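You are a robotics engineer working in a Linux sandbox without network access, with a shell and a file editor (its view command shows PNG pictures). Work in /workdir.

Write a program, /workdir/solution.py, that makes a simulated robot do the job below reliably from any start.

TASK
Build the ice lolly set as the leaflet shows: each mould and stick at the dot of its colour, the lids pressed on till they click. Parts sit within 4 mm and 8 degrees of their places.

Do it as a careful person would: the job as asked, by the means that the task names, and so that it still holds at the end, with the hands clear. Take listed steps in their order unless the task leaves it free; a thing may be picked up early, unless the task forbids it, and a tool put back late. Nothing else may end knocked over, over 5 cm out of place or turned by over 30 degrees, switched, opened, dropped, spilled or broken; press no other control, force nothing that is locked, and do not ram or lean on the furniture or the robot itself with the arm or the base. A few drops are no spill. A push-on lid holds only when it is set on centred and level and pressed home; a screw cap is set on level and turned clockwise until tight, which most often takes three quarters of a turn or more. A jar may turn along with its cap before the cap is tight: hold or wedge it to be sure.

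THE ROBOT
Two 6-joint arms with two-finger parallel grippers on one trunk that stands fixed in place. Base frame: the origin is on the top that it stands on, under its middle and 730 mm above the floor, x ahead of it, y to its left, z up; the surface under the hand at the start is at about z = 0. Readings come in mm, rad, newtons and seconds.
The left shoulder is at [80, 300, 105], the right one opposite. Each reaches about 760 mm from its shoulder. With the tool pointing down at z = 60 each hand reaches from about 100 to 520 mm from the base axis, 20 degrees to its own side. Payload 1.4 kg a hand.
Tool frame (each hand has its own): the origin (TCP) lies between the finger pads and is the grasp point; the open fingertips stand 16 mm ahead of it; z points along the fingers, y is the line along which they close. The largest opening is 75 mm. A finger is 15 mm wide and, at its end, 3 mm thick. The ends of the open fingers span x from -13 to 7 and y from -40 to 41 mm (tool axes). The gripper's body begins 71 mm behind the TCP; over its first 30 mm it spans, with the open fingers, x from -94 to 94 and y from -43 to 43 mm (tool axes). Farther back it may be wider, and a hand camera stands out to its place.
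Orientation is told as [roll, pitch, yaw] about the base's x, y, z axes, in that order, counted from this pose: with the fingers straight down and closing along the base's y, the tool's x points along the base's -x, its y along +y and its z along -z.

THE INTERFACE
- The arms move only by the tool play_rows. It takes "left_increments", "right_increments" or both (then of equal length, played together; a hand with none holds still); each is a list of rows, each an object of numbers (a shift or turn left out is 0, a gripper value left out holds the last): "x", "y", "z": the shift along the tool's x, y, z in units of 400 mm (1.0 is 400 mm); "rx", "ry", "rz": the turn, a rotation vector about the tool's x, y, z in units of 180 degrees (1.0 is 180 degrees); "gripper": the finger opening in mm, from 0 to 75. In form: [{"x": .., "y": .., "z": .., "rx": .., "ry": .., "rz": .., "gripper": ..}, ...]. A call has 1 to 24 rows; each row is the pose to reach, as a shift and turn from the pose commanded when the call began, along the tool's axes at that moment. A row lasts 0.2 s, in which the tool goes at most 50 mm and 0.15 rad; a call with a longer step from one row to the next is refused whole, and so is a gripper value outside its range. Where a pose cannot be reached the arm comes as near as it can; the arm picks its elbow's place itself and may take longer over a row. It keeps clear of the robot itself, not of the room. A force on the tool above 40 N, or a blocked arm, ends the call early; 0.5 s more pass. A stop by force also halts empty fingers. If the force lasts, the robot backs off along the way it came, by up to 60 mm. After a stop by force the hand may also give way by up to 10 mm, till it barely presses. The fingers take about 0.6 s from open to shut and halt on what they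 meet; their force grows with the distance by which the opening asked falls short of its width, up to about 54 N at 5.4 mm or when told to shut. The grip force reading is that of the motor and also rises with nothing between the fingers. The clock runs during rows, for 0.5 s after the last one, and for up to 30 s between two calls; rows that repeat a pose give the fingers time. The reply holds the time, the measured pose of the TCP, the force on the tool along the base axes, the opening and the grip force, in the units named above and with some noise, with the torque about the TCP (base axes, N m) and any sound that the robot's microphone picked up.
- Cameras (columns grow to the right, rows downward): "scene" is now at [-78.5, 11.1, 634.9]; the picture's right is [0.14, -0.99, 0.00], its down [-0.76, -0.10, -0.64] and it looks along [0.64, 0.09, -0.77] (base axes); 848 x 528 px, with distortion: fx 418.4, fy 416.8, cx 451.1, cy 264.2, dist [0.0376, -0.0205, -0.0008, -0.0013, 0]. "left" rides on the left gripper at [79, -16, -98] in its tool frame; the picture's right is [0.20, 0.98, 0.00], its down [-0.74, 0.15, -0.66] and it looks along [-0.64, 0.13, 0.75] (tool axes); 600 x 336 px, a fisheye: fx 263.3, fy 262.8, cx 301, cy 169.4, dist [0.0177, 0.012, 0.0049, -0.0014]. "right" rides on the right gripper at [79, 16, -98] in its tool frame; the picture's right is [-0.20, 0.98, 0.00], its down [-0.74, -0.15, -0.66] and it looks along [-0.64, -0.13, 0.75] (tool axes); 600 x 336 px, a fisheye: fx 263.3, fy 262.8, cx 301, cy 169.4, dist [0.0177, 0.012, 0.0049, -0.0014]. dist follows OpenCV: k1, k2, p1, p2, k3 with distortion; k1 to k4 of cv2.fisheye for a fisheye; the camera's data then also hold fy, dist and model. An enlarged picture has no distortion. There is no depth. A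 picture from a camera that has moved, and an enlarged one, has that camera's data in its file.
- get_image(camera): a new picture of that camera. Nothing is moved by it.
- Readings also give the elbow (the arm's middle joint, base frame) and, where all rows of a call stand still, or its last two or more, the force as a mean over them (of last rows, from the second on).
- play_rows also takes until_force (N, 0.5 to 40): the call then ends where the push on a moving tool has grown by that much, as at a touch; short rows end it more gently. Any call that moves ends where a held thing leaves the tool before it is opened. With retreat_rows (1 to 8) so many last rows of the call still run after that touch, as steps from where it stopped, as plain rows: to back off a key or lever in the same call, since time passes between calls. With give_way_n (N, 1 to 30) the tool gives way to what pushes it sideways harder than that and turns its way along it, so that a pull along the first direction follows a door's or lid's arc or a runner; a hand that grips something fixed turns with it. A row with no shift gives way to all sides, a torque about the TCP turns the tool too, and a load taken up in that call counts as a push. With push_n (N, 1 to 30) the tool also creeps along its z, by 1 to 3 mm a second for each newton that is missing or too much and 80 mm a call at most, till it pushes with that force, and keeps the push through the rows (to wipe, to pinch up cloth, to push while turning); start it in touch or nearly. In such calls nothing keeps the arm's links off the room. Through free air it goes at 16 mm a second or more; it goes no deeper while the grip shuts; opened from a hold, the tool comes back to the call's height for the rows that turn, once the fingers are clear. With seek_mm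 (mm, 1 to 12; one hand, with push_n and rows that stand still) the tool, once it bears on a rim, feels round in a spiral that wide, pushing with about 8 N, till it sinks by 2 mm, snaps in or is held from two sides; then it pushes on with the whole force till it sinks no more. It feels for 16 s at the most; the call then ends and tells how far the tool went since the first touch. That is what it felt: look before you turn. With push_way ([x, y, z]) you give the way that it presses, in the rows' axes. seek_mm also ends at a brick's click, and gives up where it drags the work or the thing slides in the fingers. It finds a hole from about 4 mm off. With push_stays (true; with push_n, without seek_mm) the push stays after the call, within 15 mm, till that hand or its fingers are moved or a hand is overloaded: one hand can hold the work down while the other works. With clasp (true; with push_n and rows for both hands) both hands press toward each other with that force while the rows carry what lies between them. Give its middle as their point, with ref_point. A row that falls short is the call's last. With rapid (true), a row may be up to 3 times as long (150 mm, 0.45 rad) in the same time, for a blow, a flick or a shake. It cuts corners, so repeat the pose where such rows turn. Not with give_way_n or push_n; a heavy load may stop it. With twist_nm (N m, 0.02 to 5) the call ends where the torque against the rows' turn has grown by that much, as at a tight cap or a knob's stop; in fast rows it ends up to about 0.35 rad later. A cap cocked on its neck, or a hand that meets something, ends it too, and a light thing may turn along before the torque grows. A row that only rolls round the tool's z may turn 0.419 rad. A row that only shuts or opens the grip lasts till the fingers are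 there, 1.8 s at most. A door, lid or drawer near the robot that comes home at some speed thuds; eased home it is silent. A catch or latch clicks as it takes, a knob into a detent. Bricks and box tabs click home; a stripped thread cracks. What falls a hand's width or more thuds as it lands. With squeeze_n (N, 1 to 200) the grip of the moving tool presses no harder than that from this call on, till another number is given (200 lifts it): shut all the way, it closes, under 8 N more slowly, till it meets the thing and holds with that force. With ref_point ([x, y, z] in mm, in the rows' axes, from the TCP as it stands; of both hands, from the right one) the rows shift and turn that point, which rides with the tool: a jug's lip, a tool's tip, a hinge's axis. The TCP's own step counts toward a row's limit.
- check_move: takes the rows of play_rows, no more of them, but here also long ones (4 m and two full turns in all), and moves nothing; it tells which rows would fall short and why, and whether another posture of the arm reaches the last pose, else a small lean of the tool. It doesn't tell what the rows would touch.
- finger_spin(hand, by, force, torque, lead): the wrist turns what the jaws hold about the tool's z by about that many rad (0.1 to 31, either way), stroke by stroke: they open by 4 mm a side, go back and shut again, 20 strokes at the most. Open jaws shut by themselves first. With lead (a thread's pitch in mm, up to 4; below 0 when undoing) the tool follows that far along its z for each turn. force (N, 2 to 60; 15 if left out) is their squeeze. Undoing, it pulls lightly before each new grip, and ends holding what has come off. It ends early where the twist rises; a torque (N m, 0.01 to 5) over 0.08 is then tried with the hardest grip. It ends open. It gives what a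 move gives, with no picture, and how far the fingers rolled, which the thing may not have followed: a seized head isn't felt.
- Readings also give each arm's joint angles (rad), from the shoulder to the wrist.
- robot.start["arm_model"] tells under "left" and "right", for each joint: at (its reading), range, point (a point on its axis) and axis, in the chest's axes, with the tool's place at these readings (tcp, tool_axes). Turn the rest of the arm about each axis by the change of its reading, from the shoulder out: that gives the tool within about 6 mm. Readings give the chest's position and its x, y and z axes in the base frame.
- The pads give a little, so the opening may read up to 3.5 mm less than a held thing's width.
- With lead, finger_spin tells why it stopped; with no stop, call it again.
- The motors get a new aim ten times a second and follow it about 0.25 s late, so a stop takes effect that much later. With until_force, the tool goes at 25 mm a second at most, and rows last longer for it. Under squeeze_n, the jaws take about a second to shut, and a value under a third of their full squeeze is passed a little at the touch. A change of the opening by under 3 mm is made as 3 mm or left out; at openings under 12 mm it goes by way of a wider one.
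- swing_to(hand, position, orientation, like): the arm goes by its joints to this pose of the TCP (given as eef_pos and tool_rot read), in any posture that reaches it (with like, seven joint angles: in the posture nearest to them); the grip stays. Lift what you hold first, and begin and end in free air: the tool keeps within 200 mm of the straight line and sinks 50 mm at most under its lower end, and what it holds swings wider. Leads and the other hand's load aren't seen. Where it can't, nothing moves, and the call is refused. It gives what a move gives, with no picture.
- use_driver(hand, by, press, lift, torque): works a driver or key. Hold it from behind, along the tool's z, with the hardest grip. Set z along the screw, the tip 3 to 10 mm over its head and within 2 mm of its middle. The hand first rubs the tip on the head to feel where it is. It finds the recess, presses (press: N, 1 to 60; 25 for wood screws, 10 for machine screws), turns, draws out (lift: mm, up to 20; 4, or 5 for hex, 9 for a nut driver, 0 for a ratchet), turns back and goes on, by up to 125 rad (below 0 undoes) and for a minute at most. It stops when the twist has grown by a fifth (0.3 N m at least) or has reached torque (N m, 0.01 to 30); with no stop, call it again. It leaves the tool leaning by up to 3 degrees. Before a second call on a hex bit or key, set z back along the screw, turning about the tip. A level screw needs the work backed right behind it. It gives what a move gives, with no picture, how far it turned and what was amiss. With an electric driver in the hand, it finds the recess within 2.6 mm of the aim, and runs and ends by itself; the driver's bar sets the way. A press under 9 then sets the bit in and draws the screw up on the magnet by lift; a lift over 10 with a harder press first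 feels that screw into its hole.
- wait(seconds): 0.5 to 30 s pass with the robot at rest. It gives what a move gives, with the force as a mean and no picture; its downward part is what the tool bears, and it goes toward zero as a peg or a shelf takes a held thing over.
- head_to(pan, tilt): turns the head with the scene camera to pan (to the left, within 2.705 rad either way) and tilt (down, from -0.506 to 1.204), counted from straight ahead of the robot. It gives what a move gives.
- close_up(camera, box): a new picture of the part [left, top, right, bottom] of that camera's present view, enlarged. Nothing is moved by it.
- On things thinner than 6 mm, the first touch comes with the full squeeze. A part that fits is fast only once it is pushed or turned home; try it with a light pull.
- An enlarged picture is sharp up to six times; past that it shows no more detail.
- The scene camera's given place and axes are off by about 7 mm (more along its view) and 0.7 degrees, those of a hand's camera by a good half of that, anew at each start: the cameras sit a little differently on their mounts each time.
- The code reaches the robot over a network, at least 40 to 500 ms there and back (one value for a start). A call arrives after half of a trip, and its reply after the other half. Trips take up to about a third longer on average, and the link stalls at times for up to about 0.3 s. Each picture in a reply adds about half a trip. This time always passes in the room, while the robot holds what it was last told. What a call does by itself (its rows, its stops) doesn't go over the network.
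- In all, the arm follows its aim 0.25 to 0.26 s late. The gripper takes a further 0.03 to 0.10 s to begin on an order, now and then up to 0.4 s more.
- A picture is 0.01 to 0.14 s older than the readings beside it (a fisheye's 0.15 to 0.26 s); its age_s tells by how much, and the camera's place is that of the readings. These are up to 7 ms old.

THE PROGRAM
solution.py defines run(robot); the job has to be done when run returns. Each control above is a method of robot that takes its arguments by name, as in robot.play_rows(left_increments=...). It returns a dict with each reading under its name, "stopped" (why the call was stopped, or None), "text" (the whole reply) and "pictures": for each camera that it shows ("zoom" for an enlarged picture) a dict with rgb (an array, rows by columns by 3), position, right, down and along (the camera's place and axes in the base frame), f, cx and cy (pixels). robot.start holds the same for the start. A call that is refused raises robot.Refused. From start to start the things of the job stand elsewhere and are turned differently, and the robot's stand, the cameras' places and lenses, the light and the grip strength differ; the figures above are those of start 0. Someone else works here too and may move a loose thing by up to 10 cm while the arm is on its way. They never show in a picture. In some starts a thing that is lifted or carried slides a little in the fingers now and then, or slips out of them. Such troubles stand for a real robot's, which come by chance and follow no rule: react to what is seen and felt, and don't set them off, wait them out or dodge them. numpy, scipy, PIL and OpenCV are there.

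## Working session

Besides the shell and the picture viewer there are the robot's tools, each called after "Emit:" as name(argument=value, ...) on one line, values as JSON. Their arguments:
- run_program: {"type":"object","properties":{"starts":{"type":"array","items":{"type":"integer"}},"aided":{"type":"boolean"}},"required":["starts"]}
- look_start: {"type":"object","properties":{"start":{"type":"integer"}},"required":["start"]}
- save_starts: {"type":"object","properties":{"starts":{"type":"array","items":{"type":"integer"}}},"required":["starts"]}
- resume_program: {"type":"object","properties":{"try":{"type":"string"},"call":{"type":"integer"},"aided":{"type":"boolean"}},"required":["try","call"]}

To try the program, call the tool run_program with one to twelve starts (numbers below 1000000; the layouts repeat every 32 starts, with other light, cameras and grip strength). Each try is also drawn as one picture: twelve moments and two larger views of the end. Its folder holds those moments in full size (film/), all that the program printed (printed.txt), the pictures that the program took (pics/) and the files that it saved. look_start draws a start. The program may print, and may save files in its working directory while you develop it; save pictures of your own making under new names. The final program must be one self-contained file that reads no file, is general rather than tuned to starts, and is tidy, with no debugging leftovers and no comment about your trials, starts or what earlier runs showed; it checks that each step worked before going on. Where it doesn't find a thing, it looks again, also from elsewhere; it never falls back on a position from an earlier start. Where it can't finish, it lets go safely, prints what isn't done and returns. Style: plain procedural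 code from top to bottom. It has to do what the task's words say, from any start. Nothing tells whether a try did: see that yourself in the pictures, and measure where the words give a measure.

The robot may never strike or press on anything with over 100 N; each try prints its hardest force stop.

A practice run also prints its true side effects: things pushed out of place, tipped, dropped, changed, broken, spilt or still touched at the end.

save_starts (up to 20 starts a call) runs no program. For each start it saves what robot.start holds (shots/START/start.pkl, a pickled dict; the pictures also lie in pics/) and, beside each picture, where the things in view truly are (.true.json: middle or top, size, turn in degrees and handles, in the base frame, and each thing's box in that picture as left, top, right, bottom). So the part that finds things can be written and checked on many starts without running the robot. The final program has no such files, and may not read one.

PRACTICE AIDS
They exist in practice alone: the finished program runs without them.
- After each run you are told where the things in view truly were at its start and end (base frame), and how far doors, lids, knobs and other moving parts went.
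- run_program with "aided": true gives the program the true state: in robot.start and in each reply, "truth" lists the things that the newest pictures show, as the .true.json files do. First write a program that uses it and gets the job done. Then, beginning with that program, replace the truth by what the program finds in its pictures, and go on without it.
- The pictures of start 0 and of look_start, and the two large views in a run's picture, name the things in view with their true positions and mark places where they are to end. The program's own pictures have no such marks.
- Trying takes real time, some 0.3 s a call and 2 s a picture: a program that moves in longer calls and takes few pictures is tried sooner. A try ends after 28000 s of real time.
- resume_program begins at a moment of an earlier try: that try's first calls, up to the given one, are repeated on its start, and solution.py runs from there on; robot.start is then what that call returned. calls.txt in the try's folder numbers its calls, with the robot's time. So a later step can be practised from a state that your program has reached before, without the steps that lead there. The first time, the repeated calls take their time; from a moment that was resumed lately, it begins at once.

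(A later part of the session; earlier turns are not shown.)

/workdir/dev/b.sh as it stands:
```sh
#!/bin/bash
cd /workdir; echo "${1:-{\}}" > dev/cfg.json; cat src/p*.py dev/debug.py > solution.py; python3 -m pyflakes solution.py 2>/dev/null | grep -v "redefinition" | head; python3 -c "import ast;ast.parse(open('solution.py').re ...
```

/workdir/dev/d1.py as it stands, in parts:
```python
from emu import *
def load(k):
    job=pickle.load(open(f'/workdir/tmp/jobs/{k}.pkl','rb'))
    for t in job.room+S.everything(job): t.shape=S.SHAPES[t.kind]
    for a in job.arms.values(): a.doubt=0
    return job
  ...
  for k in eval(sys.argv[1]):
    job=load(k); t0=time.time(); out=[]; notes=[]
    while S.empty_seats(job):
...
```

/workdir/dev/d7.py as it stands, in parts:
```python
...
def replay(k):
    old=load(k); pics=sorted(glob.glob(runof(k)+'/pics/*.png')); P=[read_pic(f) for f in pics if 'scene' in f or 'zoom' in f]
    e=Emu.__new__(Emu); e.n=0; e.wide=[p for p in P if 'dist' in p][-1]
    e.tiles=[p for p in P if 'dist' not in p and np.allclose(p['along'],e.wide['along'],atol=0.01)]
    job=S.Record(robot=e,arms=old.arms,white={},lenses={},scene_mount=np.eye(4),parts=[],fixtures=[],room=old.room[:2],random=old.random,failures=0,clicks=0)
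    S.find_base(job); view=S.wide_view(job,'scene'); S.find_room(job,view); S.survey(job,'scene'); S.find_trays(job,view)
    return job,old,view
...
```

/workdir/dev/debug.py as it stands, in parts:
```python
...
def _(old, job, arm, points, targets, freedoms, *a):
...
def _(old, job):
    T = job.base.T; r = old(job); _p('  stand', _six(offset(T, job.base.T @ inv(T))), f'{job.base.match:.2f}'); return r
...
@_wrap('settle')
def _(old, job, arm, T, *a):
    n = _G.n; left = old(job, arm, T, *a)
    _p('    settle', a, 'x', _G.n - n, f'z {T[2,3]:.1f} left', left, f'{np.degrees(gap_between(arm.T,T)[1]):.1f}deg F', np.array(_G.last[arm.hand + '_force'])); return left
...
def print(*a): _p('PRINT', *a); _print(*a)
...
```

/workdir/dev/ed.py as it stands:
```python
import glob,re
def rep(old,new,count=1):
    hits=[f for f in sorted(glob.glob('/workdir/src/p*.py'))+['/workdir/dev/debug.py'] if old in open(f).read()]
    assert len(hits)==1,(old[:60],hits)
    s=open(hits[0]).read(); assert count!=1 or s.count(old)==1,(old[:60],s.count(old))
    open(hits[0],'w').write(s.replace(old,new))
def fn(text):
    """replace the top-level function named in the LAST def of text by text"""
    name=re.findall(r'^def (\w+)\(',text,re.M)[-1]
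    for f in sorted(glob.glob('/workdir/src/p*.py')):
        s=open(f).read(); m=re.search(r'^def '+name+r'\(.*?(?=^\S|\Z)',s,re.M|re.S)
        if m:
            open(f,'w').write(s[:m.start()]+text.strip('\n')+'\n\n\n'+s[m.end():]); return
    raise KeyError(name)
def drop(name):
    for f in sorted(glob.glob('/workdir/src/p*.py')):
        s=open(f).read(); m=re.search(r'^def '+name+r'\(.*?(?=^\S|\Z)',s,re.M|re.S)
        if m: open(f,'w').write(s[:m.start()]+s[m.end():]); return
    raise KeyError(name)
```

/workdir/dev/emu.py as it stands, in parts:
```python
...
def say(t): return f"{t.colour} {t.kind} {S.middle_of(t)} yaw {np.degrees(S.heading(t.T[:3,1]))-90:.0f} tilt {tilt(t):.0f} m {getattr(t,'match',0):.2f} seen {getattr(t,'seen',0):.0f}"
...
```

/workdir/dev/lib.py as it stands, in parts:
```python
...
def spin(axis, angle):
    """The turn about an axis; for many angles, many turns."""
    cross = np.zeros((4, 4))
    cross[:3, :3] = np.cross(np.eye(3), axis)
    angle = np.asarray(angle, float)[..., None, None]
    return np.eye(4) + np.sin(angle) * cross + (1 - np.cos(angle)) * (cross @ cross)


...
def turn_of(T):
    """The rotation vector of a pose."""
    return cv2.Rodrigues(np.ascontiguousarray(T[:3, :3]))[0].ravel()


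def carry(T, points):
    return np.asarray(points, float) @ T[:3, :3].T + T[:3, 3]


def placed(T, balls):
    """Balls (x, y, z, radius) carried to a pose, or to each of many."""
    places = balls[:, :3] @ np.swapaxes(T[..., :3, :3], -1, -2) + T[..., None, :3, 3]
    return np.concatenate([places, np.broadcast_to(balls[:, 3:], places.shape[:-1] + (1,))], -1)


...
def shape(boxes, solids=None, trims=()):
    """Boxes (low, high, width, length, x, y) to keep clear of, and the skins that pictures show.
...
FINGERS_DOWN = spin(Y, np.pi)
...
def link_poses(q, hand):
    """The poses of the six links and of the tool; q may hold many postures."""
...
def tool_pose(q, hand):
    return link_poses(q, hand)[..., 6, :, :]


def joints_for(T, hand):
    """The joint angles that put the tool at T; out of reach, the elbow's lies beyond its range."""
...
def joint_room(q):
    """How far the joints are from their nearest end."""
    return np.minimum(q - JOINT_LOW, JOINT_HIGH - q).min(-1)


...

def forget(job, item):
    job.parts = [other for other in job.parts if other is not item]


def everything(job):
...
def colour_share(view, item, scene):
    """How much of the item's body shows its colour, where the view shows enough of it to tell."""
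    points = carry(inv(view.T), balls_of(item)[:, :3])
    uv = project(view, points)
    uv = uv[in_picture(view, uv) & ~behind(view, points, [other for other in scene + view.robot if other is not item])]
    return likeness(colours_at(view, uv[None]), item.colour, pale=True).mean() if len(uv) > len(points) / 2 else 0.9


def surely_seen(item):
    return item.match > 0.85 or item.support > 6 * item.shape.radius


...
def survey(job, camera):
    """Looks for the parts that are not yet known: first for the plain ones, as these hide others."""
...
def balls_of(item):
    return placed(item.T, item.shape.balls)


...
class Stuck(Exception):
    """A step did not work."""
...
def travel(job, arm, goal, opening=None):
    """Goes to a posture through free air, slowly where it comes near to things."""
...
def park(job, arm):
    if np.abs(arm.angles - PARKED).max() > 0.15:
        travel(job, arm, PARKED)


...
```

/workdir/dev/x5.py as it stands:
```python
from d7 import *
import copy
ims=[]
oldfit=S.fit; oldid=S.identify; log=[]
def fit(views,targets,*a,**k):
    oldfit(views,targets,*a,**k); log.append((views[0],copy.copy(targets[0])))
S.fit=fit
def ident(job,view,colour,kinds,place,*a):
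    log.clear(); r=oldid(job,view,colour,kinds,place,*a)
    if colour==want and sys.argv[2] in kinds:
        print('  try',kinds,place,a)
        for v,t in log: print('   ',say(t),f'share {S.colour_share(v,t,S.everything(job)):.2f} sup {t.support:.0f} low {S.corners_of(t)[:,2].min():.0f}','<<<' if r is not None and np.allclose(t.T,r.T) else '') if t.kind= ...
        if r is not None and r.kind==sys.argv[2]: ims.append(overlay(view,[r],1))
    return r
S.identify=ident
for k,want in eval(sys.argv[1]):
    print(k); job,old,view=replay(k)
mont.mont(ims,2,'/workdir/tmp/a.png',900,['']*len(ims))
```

```bash
cd /workdir/dev; sed -i 's/ if t.kind==sys.argv\[2\] or t is r else 0/ if t.support>40 else 0/' x5.py; python3 x5.py "[(0,'green')]" stick | cut -c1-150 | head -40
```

```text
0
  try ['mould', 'stick'] [378.  539.2  25. ] (True,)
    green mould [367.2 525.5  33.6] yaw 46 tilt 1 m 1.00 seen 211 share 1.00 sup 414 low -4 <<<
    green mould [369.2 527.9  33.1] yaw 48 tilt 83 m 0.69 seen 277 share 1.00 sup 105 low 20 
    green mould [362.4 520.9  36.7] yaw 7 tilt 3 m 0.71 seen 209 share 1.00 sup 133 low -1 
    green mould [366.1 523.8  33.6] yaw -270 tilt 3 m 0.75 seen 203 share 1.00 sup 138 low -5 
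    green mould [362.  520.5  41.5] yaw 54 tilt 174 m 0.62 seen 258 share 1.00 sup 62 low 2 
    green mould [361.8 520.3  41.7] yaw 54 tilt 174 m 0.62 seen 255 share 1.00 sup 63 low 2 
    green mould [367.6 525.9  33.1] yaw 46 tilt 1 m 1.00 seen 211 share 1.00 sup 414 low -5 
    green mould [366.7 524.4  33.5] yaw 90 tilt 1 m 0.73 seen 203 share 1.00 sup 136 low -4 
  try ['stick'] [429.7 388.5  25. ] (True,)
    green stick [379.7 349.9  57.3] yaw -180 tilt 1 m 0.84 seen 150 share 0.74 sup 153 low 8 
    green stick [378.4 348.4  51.2] yaw 81 tilt 3 m 0.62 seen 150 share 0.65 sup 45 low 2 
    green stick [379.5 349.7  57.6] yaw -0 tilt 1 m 0.84 seen 150 share 0.74 sup 153 low 9 
    green stick [379.5 349.8  57.6] yaw 0 tilt 1 m 0.85 seen 153 share 0.74 sup 153 low 9 
    green stick [379.6 349.8  57.5] yaw -0 tilt 1 m 0.84 seen 149 share 0.74 sup 152 low 8 
    green stick [379.7 349.9  57.4] yaw -180 tilt 1 m 0.84 seen 149 share 0.74 sup 152 low 8 
  try ['stick'] [703.7 272.5  25. ] (True,)
  try ['stick'] [429.7 388.5  25. ] (False,)
    green stick [379.7 349.9  57.3] yaw -180 tilt 1 m 0.84 seen 150 share 0.74 sup 153 low 8 
    green stick [378.4 348.4  51.2] yaw 81 tilt 3 m 0.62 seen 150 share 0.65 sup 45 low 2 
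    green stick [379.5 349.7  57.6] yaw -0 tilt 1 m 0.84 seen 150 share 0.74 sup 153 low 9 
    green stick [379.5 349.8  57.6] yaw 0 tilt 1 m 0.85 seen 153 share 0.74 sup 153 low 9 
    green stick [379.6 349.8  57.5] yaw -0 tilt 1 m 0.84 seen 149 share 0.74 sup 152 low 8 
    green stick [379.7 349.9  57.4] yaw -180 tilt 1 m 0.84 seen 149 share 0.74 sup 152 low 8 
    green stick [410.  373.4  35.1] yaw 9 tilt 15 m 0.69 seen 185 share 0.99 sup 89 low -13 <<<
    green stick [404.9 369.4  41.2] yaw -173 tilt 15 m 0.71 seen 187 share 1.00 sup 84 low -7 
    green stick [402.8 367.6  31.9] yaw 4 tilt 1 m 0.64 seen 226 share 0.74 sup 83 low -17 
    green stick [392.2 359.5  42.1] yaw -180 tilt 1 m 0.65 seen 229 share 0.74 sup 121 low -7 
```

View /workdir/tmp/a.png

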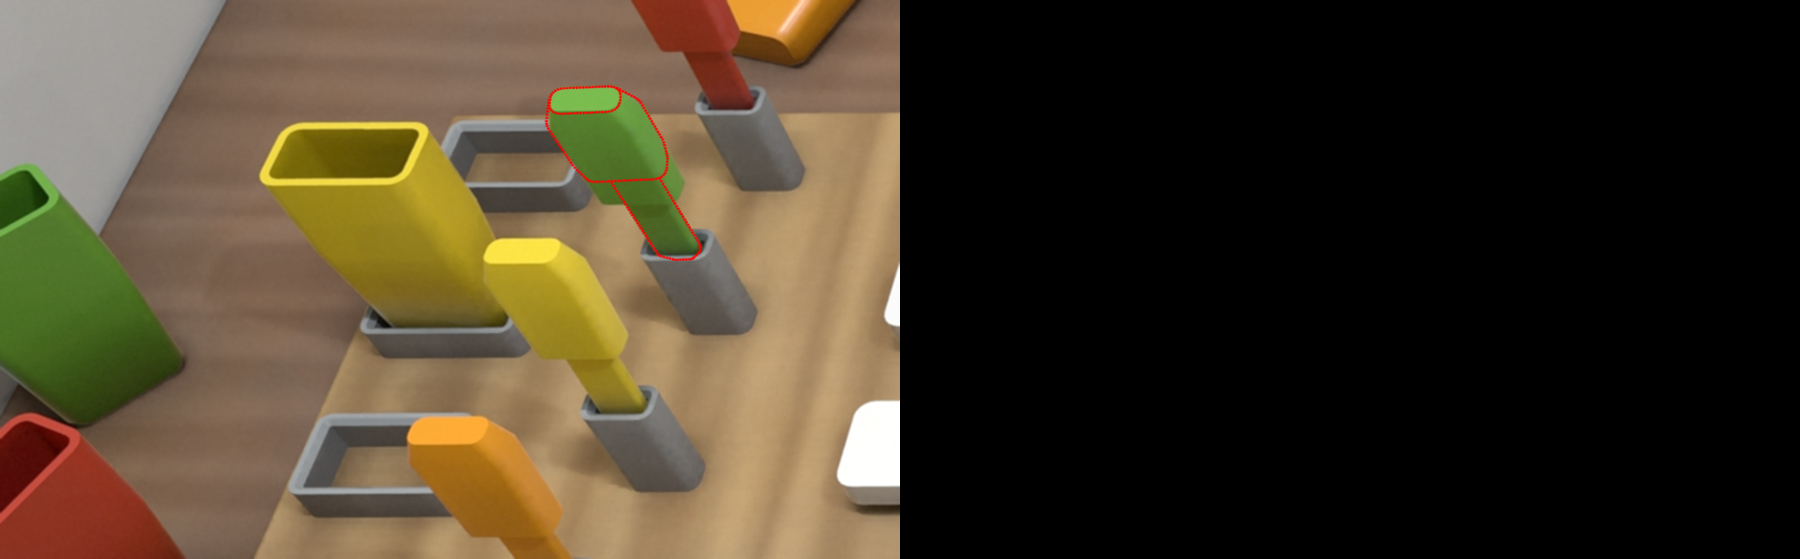

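```bash
cd /workdir/dev; cat > ch8.py <<'E'
from ed import *
rep('''    points = carry(inv(view.T), balls_of(item)[:, :3])
    uv = project''','''    points = carry(inv(view.T), balls_of(item)[item.shape.balls[:, 2] > item.sunk, :3])
    uv = project''')
rep('item.match > 0.85 or item.support','item.match > 0.83 or item.support')
rep('''        forget(job, item)
        raise Stuck(f"the {item.colour} {item.kind} is not where it was")''','''        forget(job, item)
        if job.failures % 2:
            survey(job, arm.hand)
        raise Stuck(f"the {item.colour} {item.kind} is not where it was")''')
E
python3 ch8.py; python3 d7.py "[0,23,27]"; ./b.sh '{"resume":"/workdir/runs/036_start1/job_557.pkl","until":"stick"}'
```

```text
0 19 9s 
23 19 9s 
     white lid [490.9 160.6  10.6] yaw -103 tilt 41 m 0.96 seen 173 err [0. 0. 0.] WAS [490.7 160.2  10.6] yaw 77 tilt 40 m 0.96 seen 173
27 19 10s 
     purple mould [262.5 481.9  39. ] yaw -31 tilt 14 m 0.83 seen 272 err [-3.7 -1.1  1. ] WAS [273.3 498.4  19.5] yaw -200 tilt 86 m 0.74 seen 277
{"resume":"/workdir/runs/036_start1/job_557.pkl","until":"stick"}
```

Emit:
resume_program(try="036_start1", call=557)

```text
start 1: the program ran to its end; ended at 661 s after 34 calls; force stops 0; side effects: lm lid4 is still touched; picture: runs/040_start1/film.png
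truly, at the start (base frame, mm): lolly stand base middle [331.0, 42.0, 13.0], turned -79.0 degrees; end frame middle [370.0, -266.0, 43.0], turned 0.0 degrees; end frame middle [435.0, -266.0, 43.0], turned 0.0 degrees; mould deck middle [340.0, -170.0, 24.0], turned 0.0 degrees; lolly mould middle [360.0, 466.0, 38.0], turned -90.0 degrees; lolly stick middle [393.0, 344.0, 58.0], turned 0.0 degrees; lolly mould middle [527.0, 409.0, 38.0], turned -147.0 degrees; lolly stick middle [287.0, 344.0, 58.0], turned 0.0 degrees; lolly mould middle [280.0, 500.0, 38.0], turned -67.0 degrees; lolly stick middle [449.0, 344.0, 58.0], turned 0.0 degrees; lolly mould middle [394.0, 418.0, 47.0], turned 0.0 degrees; lolly stick middle [341.0, 344.0, 58.0], turned 0.0 degrees; lolly mould middle [233.0, 489.0, 11.0], turned -89.0 degrees; lolly stick middle [233.0, 344.0, 58.0], turned 0.0 degrees; lolly filler middle [281.0, -351.0, 32.0], turned 62.0 degrees; drip lid middle [282.0, 291.0, 17.0], turned -12.0 degrees
truly, at the end (base frame, mm): lolly stand base middle [331.0, 42.0, 13.0], turned -79.0 degrees; end frame middle [305.0, 171.0, 46.0], turned 101.0 degrees; end frame middle [357.0, -88.0, 46.0], turned 101.0 degrees; mould deck middle [332.0, 41.0, 65.0], turned -79.0 degrees; lolly mould middle [313.0, 140.0, 50.0], turned -79.0 degrees; lolly stick middle [395.0, 344.0, 58.0], turned 0.0 degrees; lolly mould middle [320.0, 101.0, 50.0], turned 101.0 degrees; lolly stick middle [287.0, 344.0, 58.0], turned 0.0 degrees; lolly mould middle [328.0, 60.0, 50.0], turned -79.0 degrees; lolly stick middle [449.0, 344.0, 58.0], turned 0.0 degrees; lolly mould middle [336.0, 21.0, 50.0], turned -79.0 degrees; lolly stick middle [341.0, 344.0, 58.0], turned 0.0 degrees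; lolly mould middle [343.0, -18.0, 50.0], turned -79.0 degrees; lolly stick middle [233.0, 344.0, 58.0], turned 0.0 degrees; lolly filler middle [281.0, -351.0, 32.0], turned 62.0 degrees; drip lid middle [320.0, 101.0, 89.0], turned 102.0 degrees
Trying again: the right arm refuses: it found no way there; nothing moved
Traceback (most recent call last):
  File "solution.py", line 2185, in run
    else: build(job); finish(job)
          ~~~~~^^^^^
  File "solution.py", line 2024, in build
    fill_a_seat(job)
    ~~~~~~~~~~~^^^^^
  File "solution.py", line 2003, in fill_a_seat
    return drag(job, arm, plan.item, plan.touch, plan.shift)
  File "solution.py", line 1664, in drag
    reach(job, arm, arm.T, force=3)
    ~~~~~^^^^^^^^^^^^^^^^^^^^^^^^^^
  File "solution.py", line 2099, in <lambda>
    old = globals()[name]; globals()[name] = lambda *a, **k: new(old, *a, **k)
                                                             ~~~^^^^^^^^^^^^^^
TypeError: _() got an unexpected keyword argument 'force'

seated 12 calls 590 real 35
```

```bash
cd /workdir/dev; cat ../runs/040_start1/log.txt | cut -c1-330 | head -50; python3 - <<'E'
from ed import *
rep('''def _(old, job, arm, T, *a):
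    P = arm.T[:3, 3]; old(job, arm, T, *a)''','''def _(old, job, arm, T, *a, **k):
    P = arm.T[:3, 3]; old(job, arm, T, *a, **k)''')
E
```

```text
[558 0s 5r] PLAN DRAG white lid [154.7 316.    7.5] yaw -218.0 tilt 0.0 m 1.00/164 right 7.966631864386667 [-18.8 -93.3] [  0.8  70.3 -71.1]
[558 0s 5r]     route left 34 gaps 35 35 80 [ 0.  -0.6  1.2  1.4  0.   0. ]
[559 613s 8r]     route right 98 gaps 77 2 2 [ 1.3  0.9  0.9  0.6  0.2 -0.5]
[562 622s 12r]     settle (3, 2) x 1 z 68.6 left [2.  0.2 3. ] 0.3deg F [-2.2 -8.  -1.5]
[564 622s 13r]   look come_to hand [ 1.   0.6 -4.5  0.1 -0.1  0. ] | [-0.4 -0.9  0.6 -0.2  0.8  0. ] | lid 0.95/329
[566 624s 14r]     settle (1.5, 3) x 2 z 56.2 left [ 0.6 -0.4  1. ] 0.1deg F [0.8 3.3 0.5]
[568 626s 15r]     settle (1.2, 3) x 2 z 37.2 left [ 0.3 -0.  -1.6] 0.2deg F [-2.1 -5.8  0.4]
[570 627s 15r]    TEXT ["right hand out of reach, approached as far as the arm can: row 1 (row 1: the arm would meet the robot's body; short by 6.0 mm and 0.017 rad)"]
[570 627s 16r] PRINT Trying again: the right arm refuses: it found no way there; nothing moved
[572 630s 17r]     route right 97 gaps 3 3 77 [ 0.  -0.6  1.2  1.4  0.   0. ]
[575 639s 25r] PLAN DRAG white lid [154.3 315.1   8.1] yaw -217.9 tilt 0.8 m 0.95/329 right 7.558311414208731 [  34.6 -114.2] [  1.6  68.3 -73.1]
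[575 639s 25r]     route right 92 gaps 75 8 8 [ 1.3  1.   0.8  0.7  0.1 -0.4]
[579 652s 30r]     settle (3, 2) x 2 z 69.8 left [-1.8 -0.5 10.5] 1.0deg F [ 0.6  1.2 -0.6]
[581 652s 31r]   look come_to hand [ 1.3 -0.3 -4.3  0.  -0.1  0. ] | [-0.2 -0.2  0.6  0.2 -0.1  0.1] | lid 0.97/318
[584 655s 32r]     settle (1.5, 3) x 3 z 57.4 left [-2.4  1.7 10. ] 1.1deg F [-0.3 -2.3 -1.4]
[587 657s 33r]     settle (1.2, 3) x 3 z 38.4 left [-2.1  0.8  5.4] 0.5deg F [ 0.  -1.4 -0.1]
[590 661s 35r]     press 3 moved [-0.1 -0.7 -2.6] high None clicks 4
[590 661s 35r] PRINT Traceback (most recent call last):
  File "solution.py", line 2185, in run
    else: build(job); finish(job)
          ~~~~~^^^^^
  File "solution.py", line 2024, in build
    fill_a_seat(job)
    ~~~~~~~~~~~^^^^^
  File "solution.py", line 2003, in fill_a_seat
    return drag(job, arm, plan.item, plan.touch, plan.shift)
  File "solution.py", line 1664, in drag
    reach(job, arm, arm.T, force=3)
    ~~~~~^^^^^^^^^^^^^^^^^^^^^^^^^^
  File "solution.py", line 2099, in <lambda>
    old = globals()[name]; globals()[name] = lambda *a, **k: new(old, *a, **k)
                                                             ~~~^^^^^^^^^^^^^^
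TypeError: _() got an unexpected keyword argument 'force'

[590 661s 35r] END NoneType: None

[590 661s 35r] PRINT seated 12 calls 590 real 35
```

```bash
cd /workdir/dev; cat > d8.py <<'E'
# refresh the saved jobs from the present survey
from d7 import *
for k in eval(sys.argv[1]):
    job,old,view=replay(k)
    job.robot=None; job.lenses={}
    for a in job.arms.values(): a.__dict__.setdefault('bias',np.zeros(6))
    pickle.dump(job,open(f'/workdir/tmp/jobs2/{k}.pkl','wb'))
E
mkdir -p ../tmp/jobs2; python3 - <<'E'
s=open('d1.py').read()
s=s.replace("def load(k):","def load(k,d='jobs'):").replace("tmp/jobs/{k}","tmp/{d}/{k}").replace("job=load(k); t0","job=load(k,'jobs2'); t0")
s=s.replace("        tag=(","        if hasattr(p,'shift'): notes.append(f'DRAG {p.arm.hand} {p.cost:.1f} '+say(p.item)); p.item.T=p.shift@p.item.T; continue\n        tag=(")
open('d1.py','w').write(s)
E
python3 -c "import emu"; export NOBUILD=1 OMP_NUM_THREADS=1; (python3 d8.py "range(16)" & python3 d8.py "range(16,32)"; wait); (timeout 400 python3 d1.py "range(16)" > ../tmp/o1.txt 2>&1 &  timeout 400 python3 d1.py "range(16,32)" > ../tmp/o2.txt 2>&1; wait); cat ../tmp/o1.txt ../tmp/o2.txt | cut -c1-200
```

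```text
0 fR1.4 fR1.1 dR1.5 mL3.1 mL2.3 mL2.8 mL6.2h mL5.7 lL3.6 lL3.2 lL2.5 lL2.4 lL2.7 sL2.6 sL1.2 sL1.3 sL1.5 sL1.4 fR1.2 8s
1 fR1.4 fR1.1 dR1.5 mL2.6 mL2.3 mL3.1 mL4.6 mL6.7hs7 lL3.2 lL2.5 lL2.5 lL3.2 lR5.1 sL2.5 sL1.3 sL1.3 sL1.4 sL1.3 fR1.2 13s
       DRAG right 8.2 white lid [153.8 310.8   7.5] yaw -218 tilt 0 m 0.90 seen 203
2 fR1.5 fR1.3 dR1.6 mL2.5 mL3.2 mL4.8 mL4.7 mL4.7s7 lR3.3 lL3.2 lL2.9 lL2.9 lL4.2 sR3.9 sL1.6 sL2.0 sL1.6 sL1.8 fR1.6 9s
3 fR1.4 fR1.0 dR1.5 mL2.6 mL3.0 mL2.4 mL4.4 mL5.1s6 lL3.3 lL2.9 lL2.9 lL3.0 lL4.2 sR3.8 sL1.5 sL1.7 sL1.9 sL1.8 fR2.8 11s
4 fR1.5 fR1.2 dR1.6 mL3.6 mL2.8 mL2.7 mL3.0 mL2.5 lL3.6 lL3.1 lL3.0 lL2.8 lL3.6 sR3.9 sL1.6 sL1.9 sL1.7 sL1.9 fR1.7 5s
5 fR1.4 fR1.1 dR1.6 mL3.2 mL3.3 mL2.8 mL3.4 mL6.8h lR3.0 lL3.3 lL3.1 lL3.0 lL3.2 sL1.8 sR3.9 sL2.3 sL2.0 sL2.2 fR1.9 7s
6 fR1.4 fR1.0 dR1.6 mL3.5 mL2.2 mL3.0 mL4.3h mL5.6 lL2.6 lL3.0 lL2.5 lL2.5 lL4.5 sL3.0 sL1.3 sL1.5 sL1.8 sL1.7 fR1.2 7s
7 fR2.0 fR1.2 dR1.6 mL3.1 mL2.6 mL3.6 mL4.8s15 mL5.9s15 lL3.9 lL3.5 lL3.2 lL3.9s9 lL4.3s9 sR3.4 sL1.7 sL1.9 sL1.9 sL1.7 fR1.3 18s
8 fR1.6 fR1.1 dR1.6 mL2.5 mL2.3 mL4.3 mL7.7hs13 mL7.4hs10 lL3.0 lL3.9 lL3.5 lL2.7 lL3.9 sL2.1 sL1.3 sL1.5 sL1.6 sL1.8 fR2.0 10s
       7.7hs13 red mould [285.9 515.2  10.6] yaw 83 tilt 87 m 0.90 seen 305
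       7.4hs10 yellow mould [430.1 515.7  10.6] yaw -270 tilt 87 m 0.88 seen 236
9 fR2.5 fR1.0 dR1.8 mL2.3 mL2.6 mL2.6 mL3.1 mL7.6h lL3.2 lL2.9 lL2.7 lL2.8 lL9.4s19 sL2.2 sL1.7 sL2.0 sL1.7 sL2.5 fR1.9 7s
       7.6h orange mould [601.9 413.9  10.6] yaw -11 tilt 87 m 0.93 seen 220
       9.4s19 white lid [659.1 313.6   7.5] yaw 66 tilt 0 m 0.98 seen 216
10 fR1.4 fR1.1 dR1.6 mL2.5 mL4.0 mL4.6 mL5.1 mL7.1hs4 lL3.7 lL3.0 lL3.1 lL2.7 lL2.9 sR3.6 sL1.6 sL2.1 sL1.3 sL1.5 fR1.3 11s
       7.1hs4 orange mould [535.4 445.2  10.6] yaw 70 tilt 87 m 0.92 seen 250
11 fR1.4 fR1.3 dR1.6 mL2.7 mL2.6 mL3.5 mL2.7 mL5.6 lR2.9 lL3.1 lL2.8 lL2.8 lL3.3 sR3.8 sL1.6 sL1.9 sL1.6 sL1.8 fR2.0 5s
12 fR1.4 fR1.2 dR1.6 mL2.5 mL2.9 mL2.3 mL2.3 mL2.8 lR3.0 lL2.9 lL2.7 lL3.0 lL2.9 sR3.8 sL1.6 sL1.7 sL1.6 sL1.7 fR1.1 5s
13 fR1.9 fR1.5 dR1.6 mL3.7 mL2.8 mL2.2 mL3.2 mL4.7s14 lL3.6 lL4.0 lL2.8 lL3.6 lL2.8 sL3.5 sL1.6 sL1.6 sL1.5 sL1.5 fR2.3 8s
14 fR1.5 fR1.2 dR1.5 mL2.8 mL2.4 mL2.3 mL5.3 mL8.0hs6 lR3.4 lL3.3 lL3.2 lL3.0 lL2.8 sR3.8 sL1.6 sL1.7 sL1.5 sL1.6 fR1.8 11s
       8.0hs6 orange mould [535.2 441.7  10.6] yaw 67 tilt 87 m 0.91 seen 192
15 fR1.5 fR1.2 dR1.7 mL3.6 mL2.7 mL2.6 mL2.9 mL2.5 lR3.0 lL3.0 lL2.8 lL2.9 lL5.6 sR3.9 sL1.8 sL1.9 sL1.8 sL2.1 fL2.5 5s
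16 fR1.6 fR1.1 dR1.6 mL2.2 mL2.4 mL2.4 mL6.2h mL7.5hs5 lL3.1 lL3.2 lL2.5 lL2.9 lL2.2 sL2.4 sL1.3 sL1.5 sL1.7 sL1.8 fR1.2 15s
       7.5hs5 orange mould [520.3 506.7  10.6] yaw 4 tilt 87 m 0.96 seen 263
       DRAG right 7.2 white lid [148.8 262.1   7.5] yaw 6 tilt 0 m 1.00 seen 266
17 fR1.5 fR1.2 dR1.6 mL2.5 mL3.7 mL2.4 mL3.8 mL7.8hs6 lR2.8 lL2.9 lL2.7 lL2.8 lL3.5 sR3.8 sL1.5 sL1.8 sL1.7 sL2.0 fR1.2 7s
       7.8hs6 orange mould [584.6 380.7  10.6] yaw 35 tilt 87 m 0.97 seen 239
18 fR1.5 fR2.0 dR1.6 mL2.7 mL3.8 mL2.9 mL2.4 mL6.8h lL3.8 lL3.2 lL3.0 lL2.9 lL3.0 sR3.8 sL1.6 sL2.2 sL1.6 sL1.7 fR1.6 7s
19 fR2.0 fR1.4 dR1.7 mL3.8 mL2.9 mL2.6 mL3.0 mL3.4 lR3.4 lL3.4 lL3.1 lL2.7 lL3.1 sR3.8 sL1.8 sL1.8 sL1.6 sL1.7 fR1.2 5s
20 fR1.5 fR1.1 dR1.7 mL3.2 mL2.5 mL3.1 mL4.8 mL5.1s11 lR3.0 lL3.2 lL3.5 lL3.5 lL4.0 sR3.8 sL3.0 sL2.2 sL3.8 sL2.3s7 fR2.4 13s
21 fR1.8 fR1.2 dR1.7 mL2.8 mL2.5 mL3.1 mL4.6 mL7.3h lL3.0 lL2.8 lL2.7 lL2.8 lL3.7 sL2.5 sL1.6 sL1.7 sL1.6 sL1.9 fR2.5 7s
       7.3h orange mould [588.2 425.3  10.6] yaw -18 tilt 87 m 0.87 seen 225
22 fR1.3 fR1.1 dR1.6 mL2.1 mL3.0 mL3.5 mL2.7 mL5.9s9 lL3.3 lL2.9 lL2.5 lL2.6 lL3.1 sL2.8 sL1.4 sL1.5 sL1.8 sL1.7 fR1.1 8s
23 fR1.4 fR1.3 dR1.6 mL3.4 mL4.0 mL3.9s13 mL3.3 mL8.5h lR2.9 lL3.4 lL3.0 lL2.9 lL4.0 sR3.6 sL1.7 sL2.1 sL1.7 sL1.7 fR1.1 15s
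       8.5h orange mould [563.2 353.3  10.6] yaw 25 tilt 87 m 0.90 seen 151
24 fR1.5 fR1.2 dR1.6 mL3.2 mL2.6 mL2.6 mL2.7 mL2.8 lL3.4 lL3.6 lL2.7 lL3.0 lL3.2 sR3.8 sL1.5 sL1.8 sL1.7 sL1.8 fR1.6 5s
25 fR1.6 fR1.1 dR1.8 mL3.2 mL3.9 mL2.5 mL3.2 mL2.9 lL2.8 lL3.2 lL3.9 lL3.7 lL4.0 sR4.0 sL3.0 sL2.3 sL3.0s11 sL2.4s10 fR1.8 17s
26 fR1.4 fR1.3 dR1.7 mL3.8 mL2.3 mL2.8 mL3.6 mL4.9 lR3.4 lL3.2 lL2.8 lL3.8 lL4.2 sL1.6 sL1.9 sL1.7 sL1.9 sR4.1 fR1.8 10s
27 fR1.6 fR1.1 dR1.6 mL2.7 mL2.2 mL5.3h mL4.8 mL8.6s20 lL3.5 lL4.0 lL2.8 lL2.7 lL6.5 sR3.9 sL1.5 sL1.6 sL1.4 sL1.4 fR1.3 15s
       8.6s20 purple mould [262.5 481.9  39. ] yaw -31 tilt 14 m 0.83 seen 272
28 fR1.5 fR1.1 dR1.7 mL2.9 mL3.6 mL4.4s7 mL3.4 mL5.3 lR3.2 lL3.6 lL3.0 lL3.0 lL3.3 sL3.9 sL1.9 sL2.4 sL2.1 sL3.6 fR1.2 9s
29 fR1.4 fR1.1 dR1.5 mL2.9 mL3.8 mL4.7 mL4.1 mL4.0 lR3.0 lL3.7 lL3.1 lL3.4 lL6.3s6 sR3.6 sL1.9 sL2.1 sL1.8 sL1.7 fR1.9 9s
30 fR3.0 fR1.2 dR1.7 mL3.5 mL2.6 mL4.7h mL4.0 mL7.5h lL2.7 lL3.4 lL3.4 lL3.5 lL6.9 sR4.0 sL1.8 sL2.5 sL1.9 sL2.2 fR1.3 11s
       7.5h orange mould [602.2 364.9  10.6] yaw 7 tilt 87 m 0.89 seen 200
31 fR1.4 fR1.0 dR1.5 mL2.3 mL2.2 mL2.4 mL2.5 mL3.9 lL3.3 lL2.5 lL2.5 lL2.6 lL7.3s16 sL2.3 sL1.2 sL1.4 sL1.6 sL1.4 fR1.4 8s
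       7.3s16 white lid [193.4 277.1   8.8] yaw 6 tilt 11 m 0.98 seen 268
```

```bash
cd /workdir/dev; for f in x1.py x2.py x3.py; do echo "--- $f"; head -c 1800 $f; done; ls ../runs | tail -8; tail -5 ../runs/040_start1/calls.txt | cut -c1-200
```

```text
--- x1.py
def experiment(job):
    rng = np.random.default_rng(2); out = []
    for kind, colour, hand, which in (('stick', 'yellow', 'left', 24), ('lid', 'white', 'left', 48), ('filler', 'pink', 'right', 38)):
        arm = job.arms[hand]; oth = other_arm(job, arm)
        item = [t for t in job.parts if (t.kind, t.colour) == (kind, colour)][0]
        g = grips_of(kind); c = pick_costs(job, arm, item, g) + 5 * (g.widths != which) + 3 * (np.arccos(-g.tools[:, 2, 2]) - .3) ** 2
        k = c.argmin(); T0 = item.T
        pick(job, arm, item, g.tools[k], g.widths[k], UPRIGHT); Tp = arm.T
        # show it to the other hand's camera from several sides
        for want in (X, Y, -X, unit(X + Y), unit(X - Z), unit(Y - Z), -Z):
            n = 60000
            poses = spin(Z, rng.uniform(-3.2, 3.2, n)) @ spin(Y, np.arccos(rng.uniform(-1, 1, n))) @ spin(Z, rng.uniform(-3.2, 3.2, n))
            mid = rng.uniform((280, -60, 200), (420, 60, 300), (n, 3)); poses[:, :3, 3] = mid - poses[:, :3, :3] @ item.shape.middle
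            a1 = link_angles(arm, poses @ inv(arm.grasp))
            z = -(poses[:, :3, :3] @ want); x = unit(np.cross(z, rng.normal(size=(n, 3)))); cam = np.tile(np.eye(4), (n, 1, 1))
            cam[:, :3, :3] = np.stack([x, np.cross(z, x), z], 2); cam[:, :3, 3] = mid - z * 175
            cam = cam @ spin(X, -0.25)
            a2 = link_angles(oth, cam @ inv(oth.mount))
            ok = np.flatnonzero((joint_room(a1) > .15) & (joint_room(a2) > .15))
            for i in ok[:200]:
                b1, b2 = arm_balls(arm, a1[i], arm.opening, True), arm_balls(oth, a2[i], 75)
                if min(clearance(b1, obstacles(job, item)), clearance(b2, obstacles(job, item)), clearance(b1, arm_parts(oth, oth.fix @ link_poses(a2[i], oth.hand), 75))) > 25: break
            else:
   --- x2.py
def experiment(job):
    arm=job.arms['left']; out=[]
    cam=job.scene_T[:3,3]
    for name,axis,opening in (('+y',Y,0),('-y',-Y,75),('+x',X,75),('-x',-X,30),('+z',Z,75),('+x',X,0)):
        n=30000; R=job.random.normal(size=(n,4)); 
        from scipy.spatial.transform import Rotation
        T=np.tile(np.eye(4),(n,1,1)); T[:,:3,:3]=Rotation.from_quat(R).as_matrix()
        mid=job.random.uniform((250,-80,220),(420,200,380),(n,3))
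        T[:,:3,3]=mid-T[:,:3,:3]@np.array([-10,0,-50.])
        cos=((T[:,:3,:3]@axis)*unit(cam-mid)).sum(1)
        q=link_angles(arm,T); ok=np.flatnonzero(joint_room(q)>0.1); ok=ok[np.argsort(-cos[ok])][:200]
        ok=ok[clearance(arm_balls(arm,q[ok],75),obstacles(job),80)>40]
        k=ok[0]; _p(name,cos[k],q[k])
        travel(job,arm,q[k],opening); take_in(job,job.robot.wait(seconds=0.5))
        pts=carry(arm.T,np.array(list(np.ndindex(2,2,2)))*(240,110,190)+(-120,-55,-165))
        v=close_view(job,'scene',pts); v.robot=[]
        out.append((name,v,arm.T,arm.opening,arm.angles,arm.fix))
    _pk.dump(out,open('hand.pkl','wb'))
--- x3.py
def _rows(arm, Ts):
    steps = inv(tool_pose(arm.command, arm.hand)) @ Ts
    return [dict(zip(("x", "y", "z", "rx", "ry", "rz"), np.r_[s[:3, 3] / 400, turn_of(s) / np.pi].tolist())) for s in steps]
def experiment(job):
    arm = job.arms['left']; rng = np.random.default_rng(2)
    park(job, job.arms['right'])
    travel(job, arm, np.array([-0.4, -0.1, 2.0, 1.1, 0, 0]), 60)
    qs = _pk.load(open('/workdir/tmp/cands.pkl', 'rb'))['left'][0]
    n = 400000
    a, r, z, yaw, tilt, sw = rng.uniform((-1, 60, 10, -2, -0.9, -0.6), (0.3, 200, 90, 2, 0.8, 0.6), (n, 6)).T
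    T = spin(Z, a + yaw) @ spin(Y, -tilt) @ spin(X, sw) @ FINGERS_DOWN
    T[:, :3, 3] = np.c_[60 + r * np.cos(a), 300 + r * np.sin(a), z]
    q = joints_for(T, 'left'); ok = (joint_room(q) > 0.05) & (np.abs(q[:, 0] + 0.4) < 0.7) & (np.abs(body_room(q)) < 20)
    q = np.vstack([qs, q[ok][:1000]]); out = []
    for k in range(len(q)):
        r = job.robot.check_move(left_increments=_rows(arm, tool_pose(q[k:k + 1], 'left')))
        out.append((q[k], r['text']))
    _pk.dump(out, open('probe.pkl', 'wb'))
036_start1
036_start10
036_start8
036_start9
037_start1
038_start1
039_start1
040_start1
586 656.2 s play_rows
587 656.9 s play_rows
588 657.7 s play_rows
589 659.6 s play_rows
590 660.6 s play_rows
```

```bash
cd /workdir/dev; cat > x3.py <<'E'
def _rows(arm, Ts):
    steps = inv(tool_pose(arm.command, arm.hand)) @ Ts
    return [dict(zip(("x", "y", "z", "rx", "ry", "rz"), np.r_[s[:3, 3] / 400, turn_of(s) / np.pi].tolist())) for s in steps]
def experiment(job):
    arm = job.arms['right']; rng = np.random.default_rng(2)
    park(job, job.arms['left'])
    travel(job, arm, np.array([1.2, 0.6, 1.2, 0.6, 0, 0]), 60)
    n = 400000
    x, y, z, yaw, tilt, sw, roll = rng.uniform((90, 150, 10, 0.8, 0.0, -0.4, -2), (240, 400, 90, 2.2, 1.2, 0.4, 2), (n, 7)).T
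    T = spin(Z, yaw) @ spin(Y, -tilt) @ spin(X, sw) @ FINGERS_DOWN @ spin(Z, roll)
    T[:, :3, 3] = np.c_[x, y, z]
    q = joints_for(T, 'right'); ok = (joint_room(q) > 0.05)
    q = q[ok][:1200]; out = []
    for k in range(len(q)):
        r = job.robot.check_move(right_increments=_rows(arm, tool_pose(q[k:k + 1], 'right')))
        out.append((q[k], r['text']))
    _pk.dump((out, job.arms['left'].q), open('probe.pkl', 'wb'))
E
./b.sh '{"resume":"/workdir/runs/036_start1/job_557.pkl","exp":"/workdir/dev/x3.py"}'
```

```text
{"resume":"/workdir/runs/036_start1/job_557.pkl","exp":"/workdir/dev/x3.py"}
```

Emit:
resume_program(try="036_start1", call=557)

```text
start 1: the program ran to its end; ended at 676 s after 1203 calls; force stops 0; side effects: none; picture: runs/041_start1/film.png
truly, at the start (base frame, mm): lolly stand base middle [331.0, 42.0, 13.0], turned -79.0 degrees; end frame middle [370.0, -266.0, 43.0], turned 0.0 degrees; end frame middle [435.0, -266.0, 43.0], turned 0.0 degrees; mould deck middle [340.0, -170.0, 24.0], turned 0.0 degrees; lolly mould middle [360.0, 466.0, 38.0], turned -90.0 degrees; lolly stick middle [393.0, 344.0, 58.0], turned 0.0 degrees; lolly mould middle [527.0, 409.0, 38.0], turned -147.0 degrees; lolly stick middle [287.0, 344.0, 58.0], turned 0.0 degrees; lolly mould middle [280.0, 500.0, 38.0], turned -67.0 degrees; lolly stick middle [449.0, 344.0, 58.0], turned 0.0 degrees; lolly mould middle [394.0, 418.0, 47.0], turned 0.0 degrees; lolly stick middle [341.0, 344.0, 58.0], turned 0.0 degrees; lolly mould middle [233.0, 489.0, 11.0], turned -89.0 degrees; lolly stick middle [233.0, 344.0, 58.0], turned 0.0 degrees; lolly filler middle [281.0, -351.0, 32.0], turned 62.0 degrees; drip lid middle [282.0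, 291.0, 17.0], turned -12.0 degrees
truly, at the end (base frame, mm): lolly stand base middle [331.0, 42.0, 13.0], turned -79.0 degrees; end frame middle [305.0, 171.0, 46.0], turned 101.0 degrees; end frame middle [357.0, -88.0, 46.0], turned 101.0 degrees; mould deck middle [332.0, 41.0, 65.0], turned -79.0 degrees; lolly mould middle [313.0, 140.0, 50.0], turned -79.0 degrees; lolly stick middle [395.0, 344.0, 58.0], turned 0.0 degrees; lolly mould middle [320.0, 101.0, 50.0], turned 101.0 degrees; lolly stick middle [287.0, 344.0, 58.0], turned 0.0 degrees; lolly mould middle [328.0, 60.0, 50.0], turned -79.0 degrees; lolly stick middle [449.0, 344.0, 58.0], turned 0.0 degrees; lolly mould middle [336.0, 21.0, 50.0], turned -79.0 degrees; lolly stick middle [341.0, 344.0, 58.0], turned 0.0 degrees; lolly mould middle [343.0, -18.0, 50.0], turned -79.0 degrees; lolly stick middle [233.0, 344.0, 58.0], turned 0.0 degrees; lolly filler middle [281.0, -351.0, 32.0], turned 62.0 degrees; drip lid middle [320.0, 101.0, 89.0], turned 102.0 degrees
```

```bash
cd /workdir/dev; cat > x4.py <<'E'
from emu import *
import re,collections
out,ql=pickle.load(open('/workdir/runs/041_start1/probe.pkl','rb'))
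print(collections.Counter(re.sub(r'[-\d.]+','#',t)[:170] for q,t in out).most_common(6))
q=np.array([o[0] for o in out]); bad=np.array(["robot's body" in o[1] for o in out]); good=np.array(['short' not in o[1] for o in out])
L=S.link_poses(q,'right'); LL=S.link_poses(ql,'left')
def guard(frame,low,high,radius,balls=S.GUARDED,k=6):
    b=S.placed(np.linalg.inv(frame)@L[:,k],balls); b[...,2]-=np.clip(b[...,2],low,high); return np.linalg.norm(b[...,:3],axis=-1)-b[...,3]-radius
g=guard(LL[0],-105,-26,66); g1=guard(LL[1],0,264,30)
fore=np.array([(x,0,60,30) for x in range(0,250,20)]+[(245,0,60,40)],float); 
tr=guard(np.eye(4),0,800,35,fore,2).min(1); up=guard(np.eye(4),0,800,35,np.array([(0,0,z,30.) for z in range(0,270,20)]),1).min(1)
F=np.c_[g,g1,tr,up]
print(bad.sum(),good.sum())
print('good min',np.percentile(F[good],[0,1,5],axis=0)); print('bad',np.percentile(F[bad],[5,25,50,75,95,100],axis=0))
for i in np.flatnonzero(bad)[:25]: print(F[i],L[i,6,:3,3],re.findall(r'short by[^;)]*',out[i][1]))
E
python3 x4.py
```

```text
[('every row is in reach', 663), ('right hand would fall short: row # (row #: the arm would meet the other arm; short by # mm and # rad; no clear posture reaches the last pose from here)', 264), ('right hand would fall short: row # (row #: the arm would meet the other arm; short by # mm and # rad; no clear posture reaches the last pose from here; it does with the t', 141), ("right hand would fall short: row # (row #: the arm would meet the robot's body; short by # mm and # rad; no clear posture reaches the last pose from here; it does with th", 73), ("right hand would fall short: row # (row #: the arm would meet the robot's body; short by # mm and # rad; no clear posture reaches the last pose from here)", 55), ('right hand would fall short: row # (row #: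 the arm would meet the other arm; short by # mm and # rad; another posture of the arm reaches the last pose)', 4)]
128 663
good min [[-53.9 -23.3 -22.8 -40.1 -10.   15.  -58.7  46.4]
 [-44.3 -14.5  -0.3 -31.8  14.5  30.4 -22.3  57.7]
 [-29.5  13.4  13.6 -11.9  39.7  48.2   5.1  71.6]]
bad [[-71.8 -36.5 -20.8 -46.5  31.8  30.5 -33.3  41.1]
 [-46.9  60.5   0.3 -17.4 100.7  51.9  -1.1  76.7]
 [-26.1 104.1  22.8   1.4 143.8  70.6  24.9  92.3]
 [ -8.5 135.   48.2  21.5 167.6  89.7  49.2 109.6]
 [ 19.2 164.7  71.9  50.6 200.  115.9  79.7 129.1]
 [ 64.2 182.  108.8 100.1 223.1 151.4 105.2 184.7]]
[-58.8 127.3  11.4 -38.8 150.7  39.5  -4.9  92.3] [129.2 224.6  75.1] ['short by 8.0 mm and 0.052 rad']
[ 10.4 117.5  20.4  43.8 175.   82.5  49.9 116.4] [106.8 198.9  15.3] ['short by 30.0 mm and 0.157 rad']
[-32.  155.2  41.   -4.6 188.1  77.9   0.5 119.8] [143.3 197.6  47.9] ['short by 10.0 mm and 0.052 rad']
[-30.1 163.7  62.    4.  196.7 110.  -10.7  92.1] [143.8 172.   22.1] ['short by 27.0 mm and 0.122 rad']
[-31.2 133.   61.5  24.4 156.4 110.1 -17.   67.1] [174.5 199.2  14.2] ['short by 52.0 mm and 0.681 rad']
[-74.3  89.4 -18.3 -25.9 109.   45.3  14.2  83.3] [122.9 263.5  21.9] ['short by 58.0 mm and 0.611 rad']
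[  2.3  18.1  52.9  27.6 100.  103.   11.9  77.9] [182.5 224.4  11.1] ['short by 5.0 mm and 0.035 rad']
[-26.8  51.6  20.6  -3.6 101.   76.   20.7  72.2] [143.  225.5  17.3] ['short by 13.0 mm and 0.052 rad']
[-26.2 144.5  33.1   3.1 189.   76.9 -18.6 122.9] [113.4 187.9  43.3] ['short by 24.0 mm and 0.052 rad']
[-22.6  57.5  -5.4  -0.8  78.   42.   78.3  81.7] [116.7 235.8  41.7] ['short by 4.0 mm and 0.017 rad']
[ 53.3  -9.5  81.5  76.1  42.6 117.7  74.5 100.9] [228.7 263.7  24.8] ['short by 20.0 mm and 0.244 rad']
[-25.5  33.9 -11.8   4.5 101.3  57.5  55.1  88.4] [134.5 273.1  10.2] ['short by 3.0 mm and 0.017 rad']
[ -7.4 128.4  11.5  27.5 174.9  78.9  91.6 114.4] [101.4 206.2  11.5] ['short by 43.0 mm and 0.227 rad']
[  2.1 -38.2  46.4  21.3  25.2  84.6  27.7  71. ] [191.3 259.6  30.8] ['short by 39.0 mm and 0.384 rad']
[  5.3  71.8   0.9  31.6  96.5  36.   52.6 133.6] [107.9 221.6  67.2] ['short by 7.0 mm and 0.07 rad']
[-50.4 129.5  62.9 -14.6 146.4 105.   25.2  57.7] [208.6 259.8  18.4] ['short by 27.0 mm and 0.367 rad']
[ -6.3  91.9  43.1  19.6 146.7  88.4  -9.6 105.4] [132.9 187.4  33. ] ['short by 16.0 mm and 0.07 rad']
[-60.9 122.4  -2.9 -46.3 146.2  41.5  72.1  73.9] [134.9 253.6  40.2] ['short by 5.0 mm and 0.035 rad']
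[-15.   13.8  57.5  -7.6  46.3  75.8  17.2  36. ] [206.9 321.6  82.1] ['short by 10.0 mm and 0.035 rad']
[-93.5  72.9 -36.8 -50.9  91.6  25.9   0.9  62.3] [ 97.2 260.6  36.2] ['short by 57.0 mm and 0.471 rad']
[-36.7 132.2   6.7 -11.7 173.9  66.5  80.  105.8] [112.8 217.9  21.3] ['short by 35.0 mm and 0.14 rad']
[-55.8 120.8  20.2 -19.4 137.6  70.3  41.5  85.9] [164.1 260.9  20.6] ['short by 28.0 mm and 0.367 rad']
[-34.8  52.2  -7.1  -2.8  81.8  62.4  65.8  72.7] [100.4 226.5  15.4] ['short by 29.0 mm and 0.157 rad']
[ -0.2  57.9  -6.8  27.9  74.2  28.7  51.8 125.7] [109.4 231.9  65.5] ['short by 13.0 mm and 0.14 rad']
[ 14.7  16.6  47.7  27.2  60.   67.8  37.6 107.4] [190.8 253.8  78.2] ['short by 7.0 mm and 0.07 rad']
```

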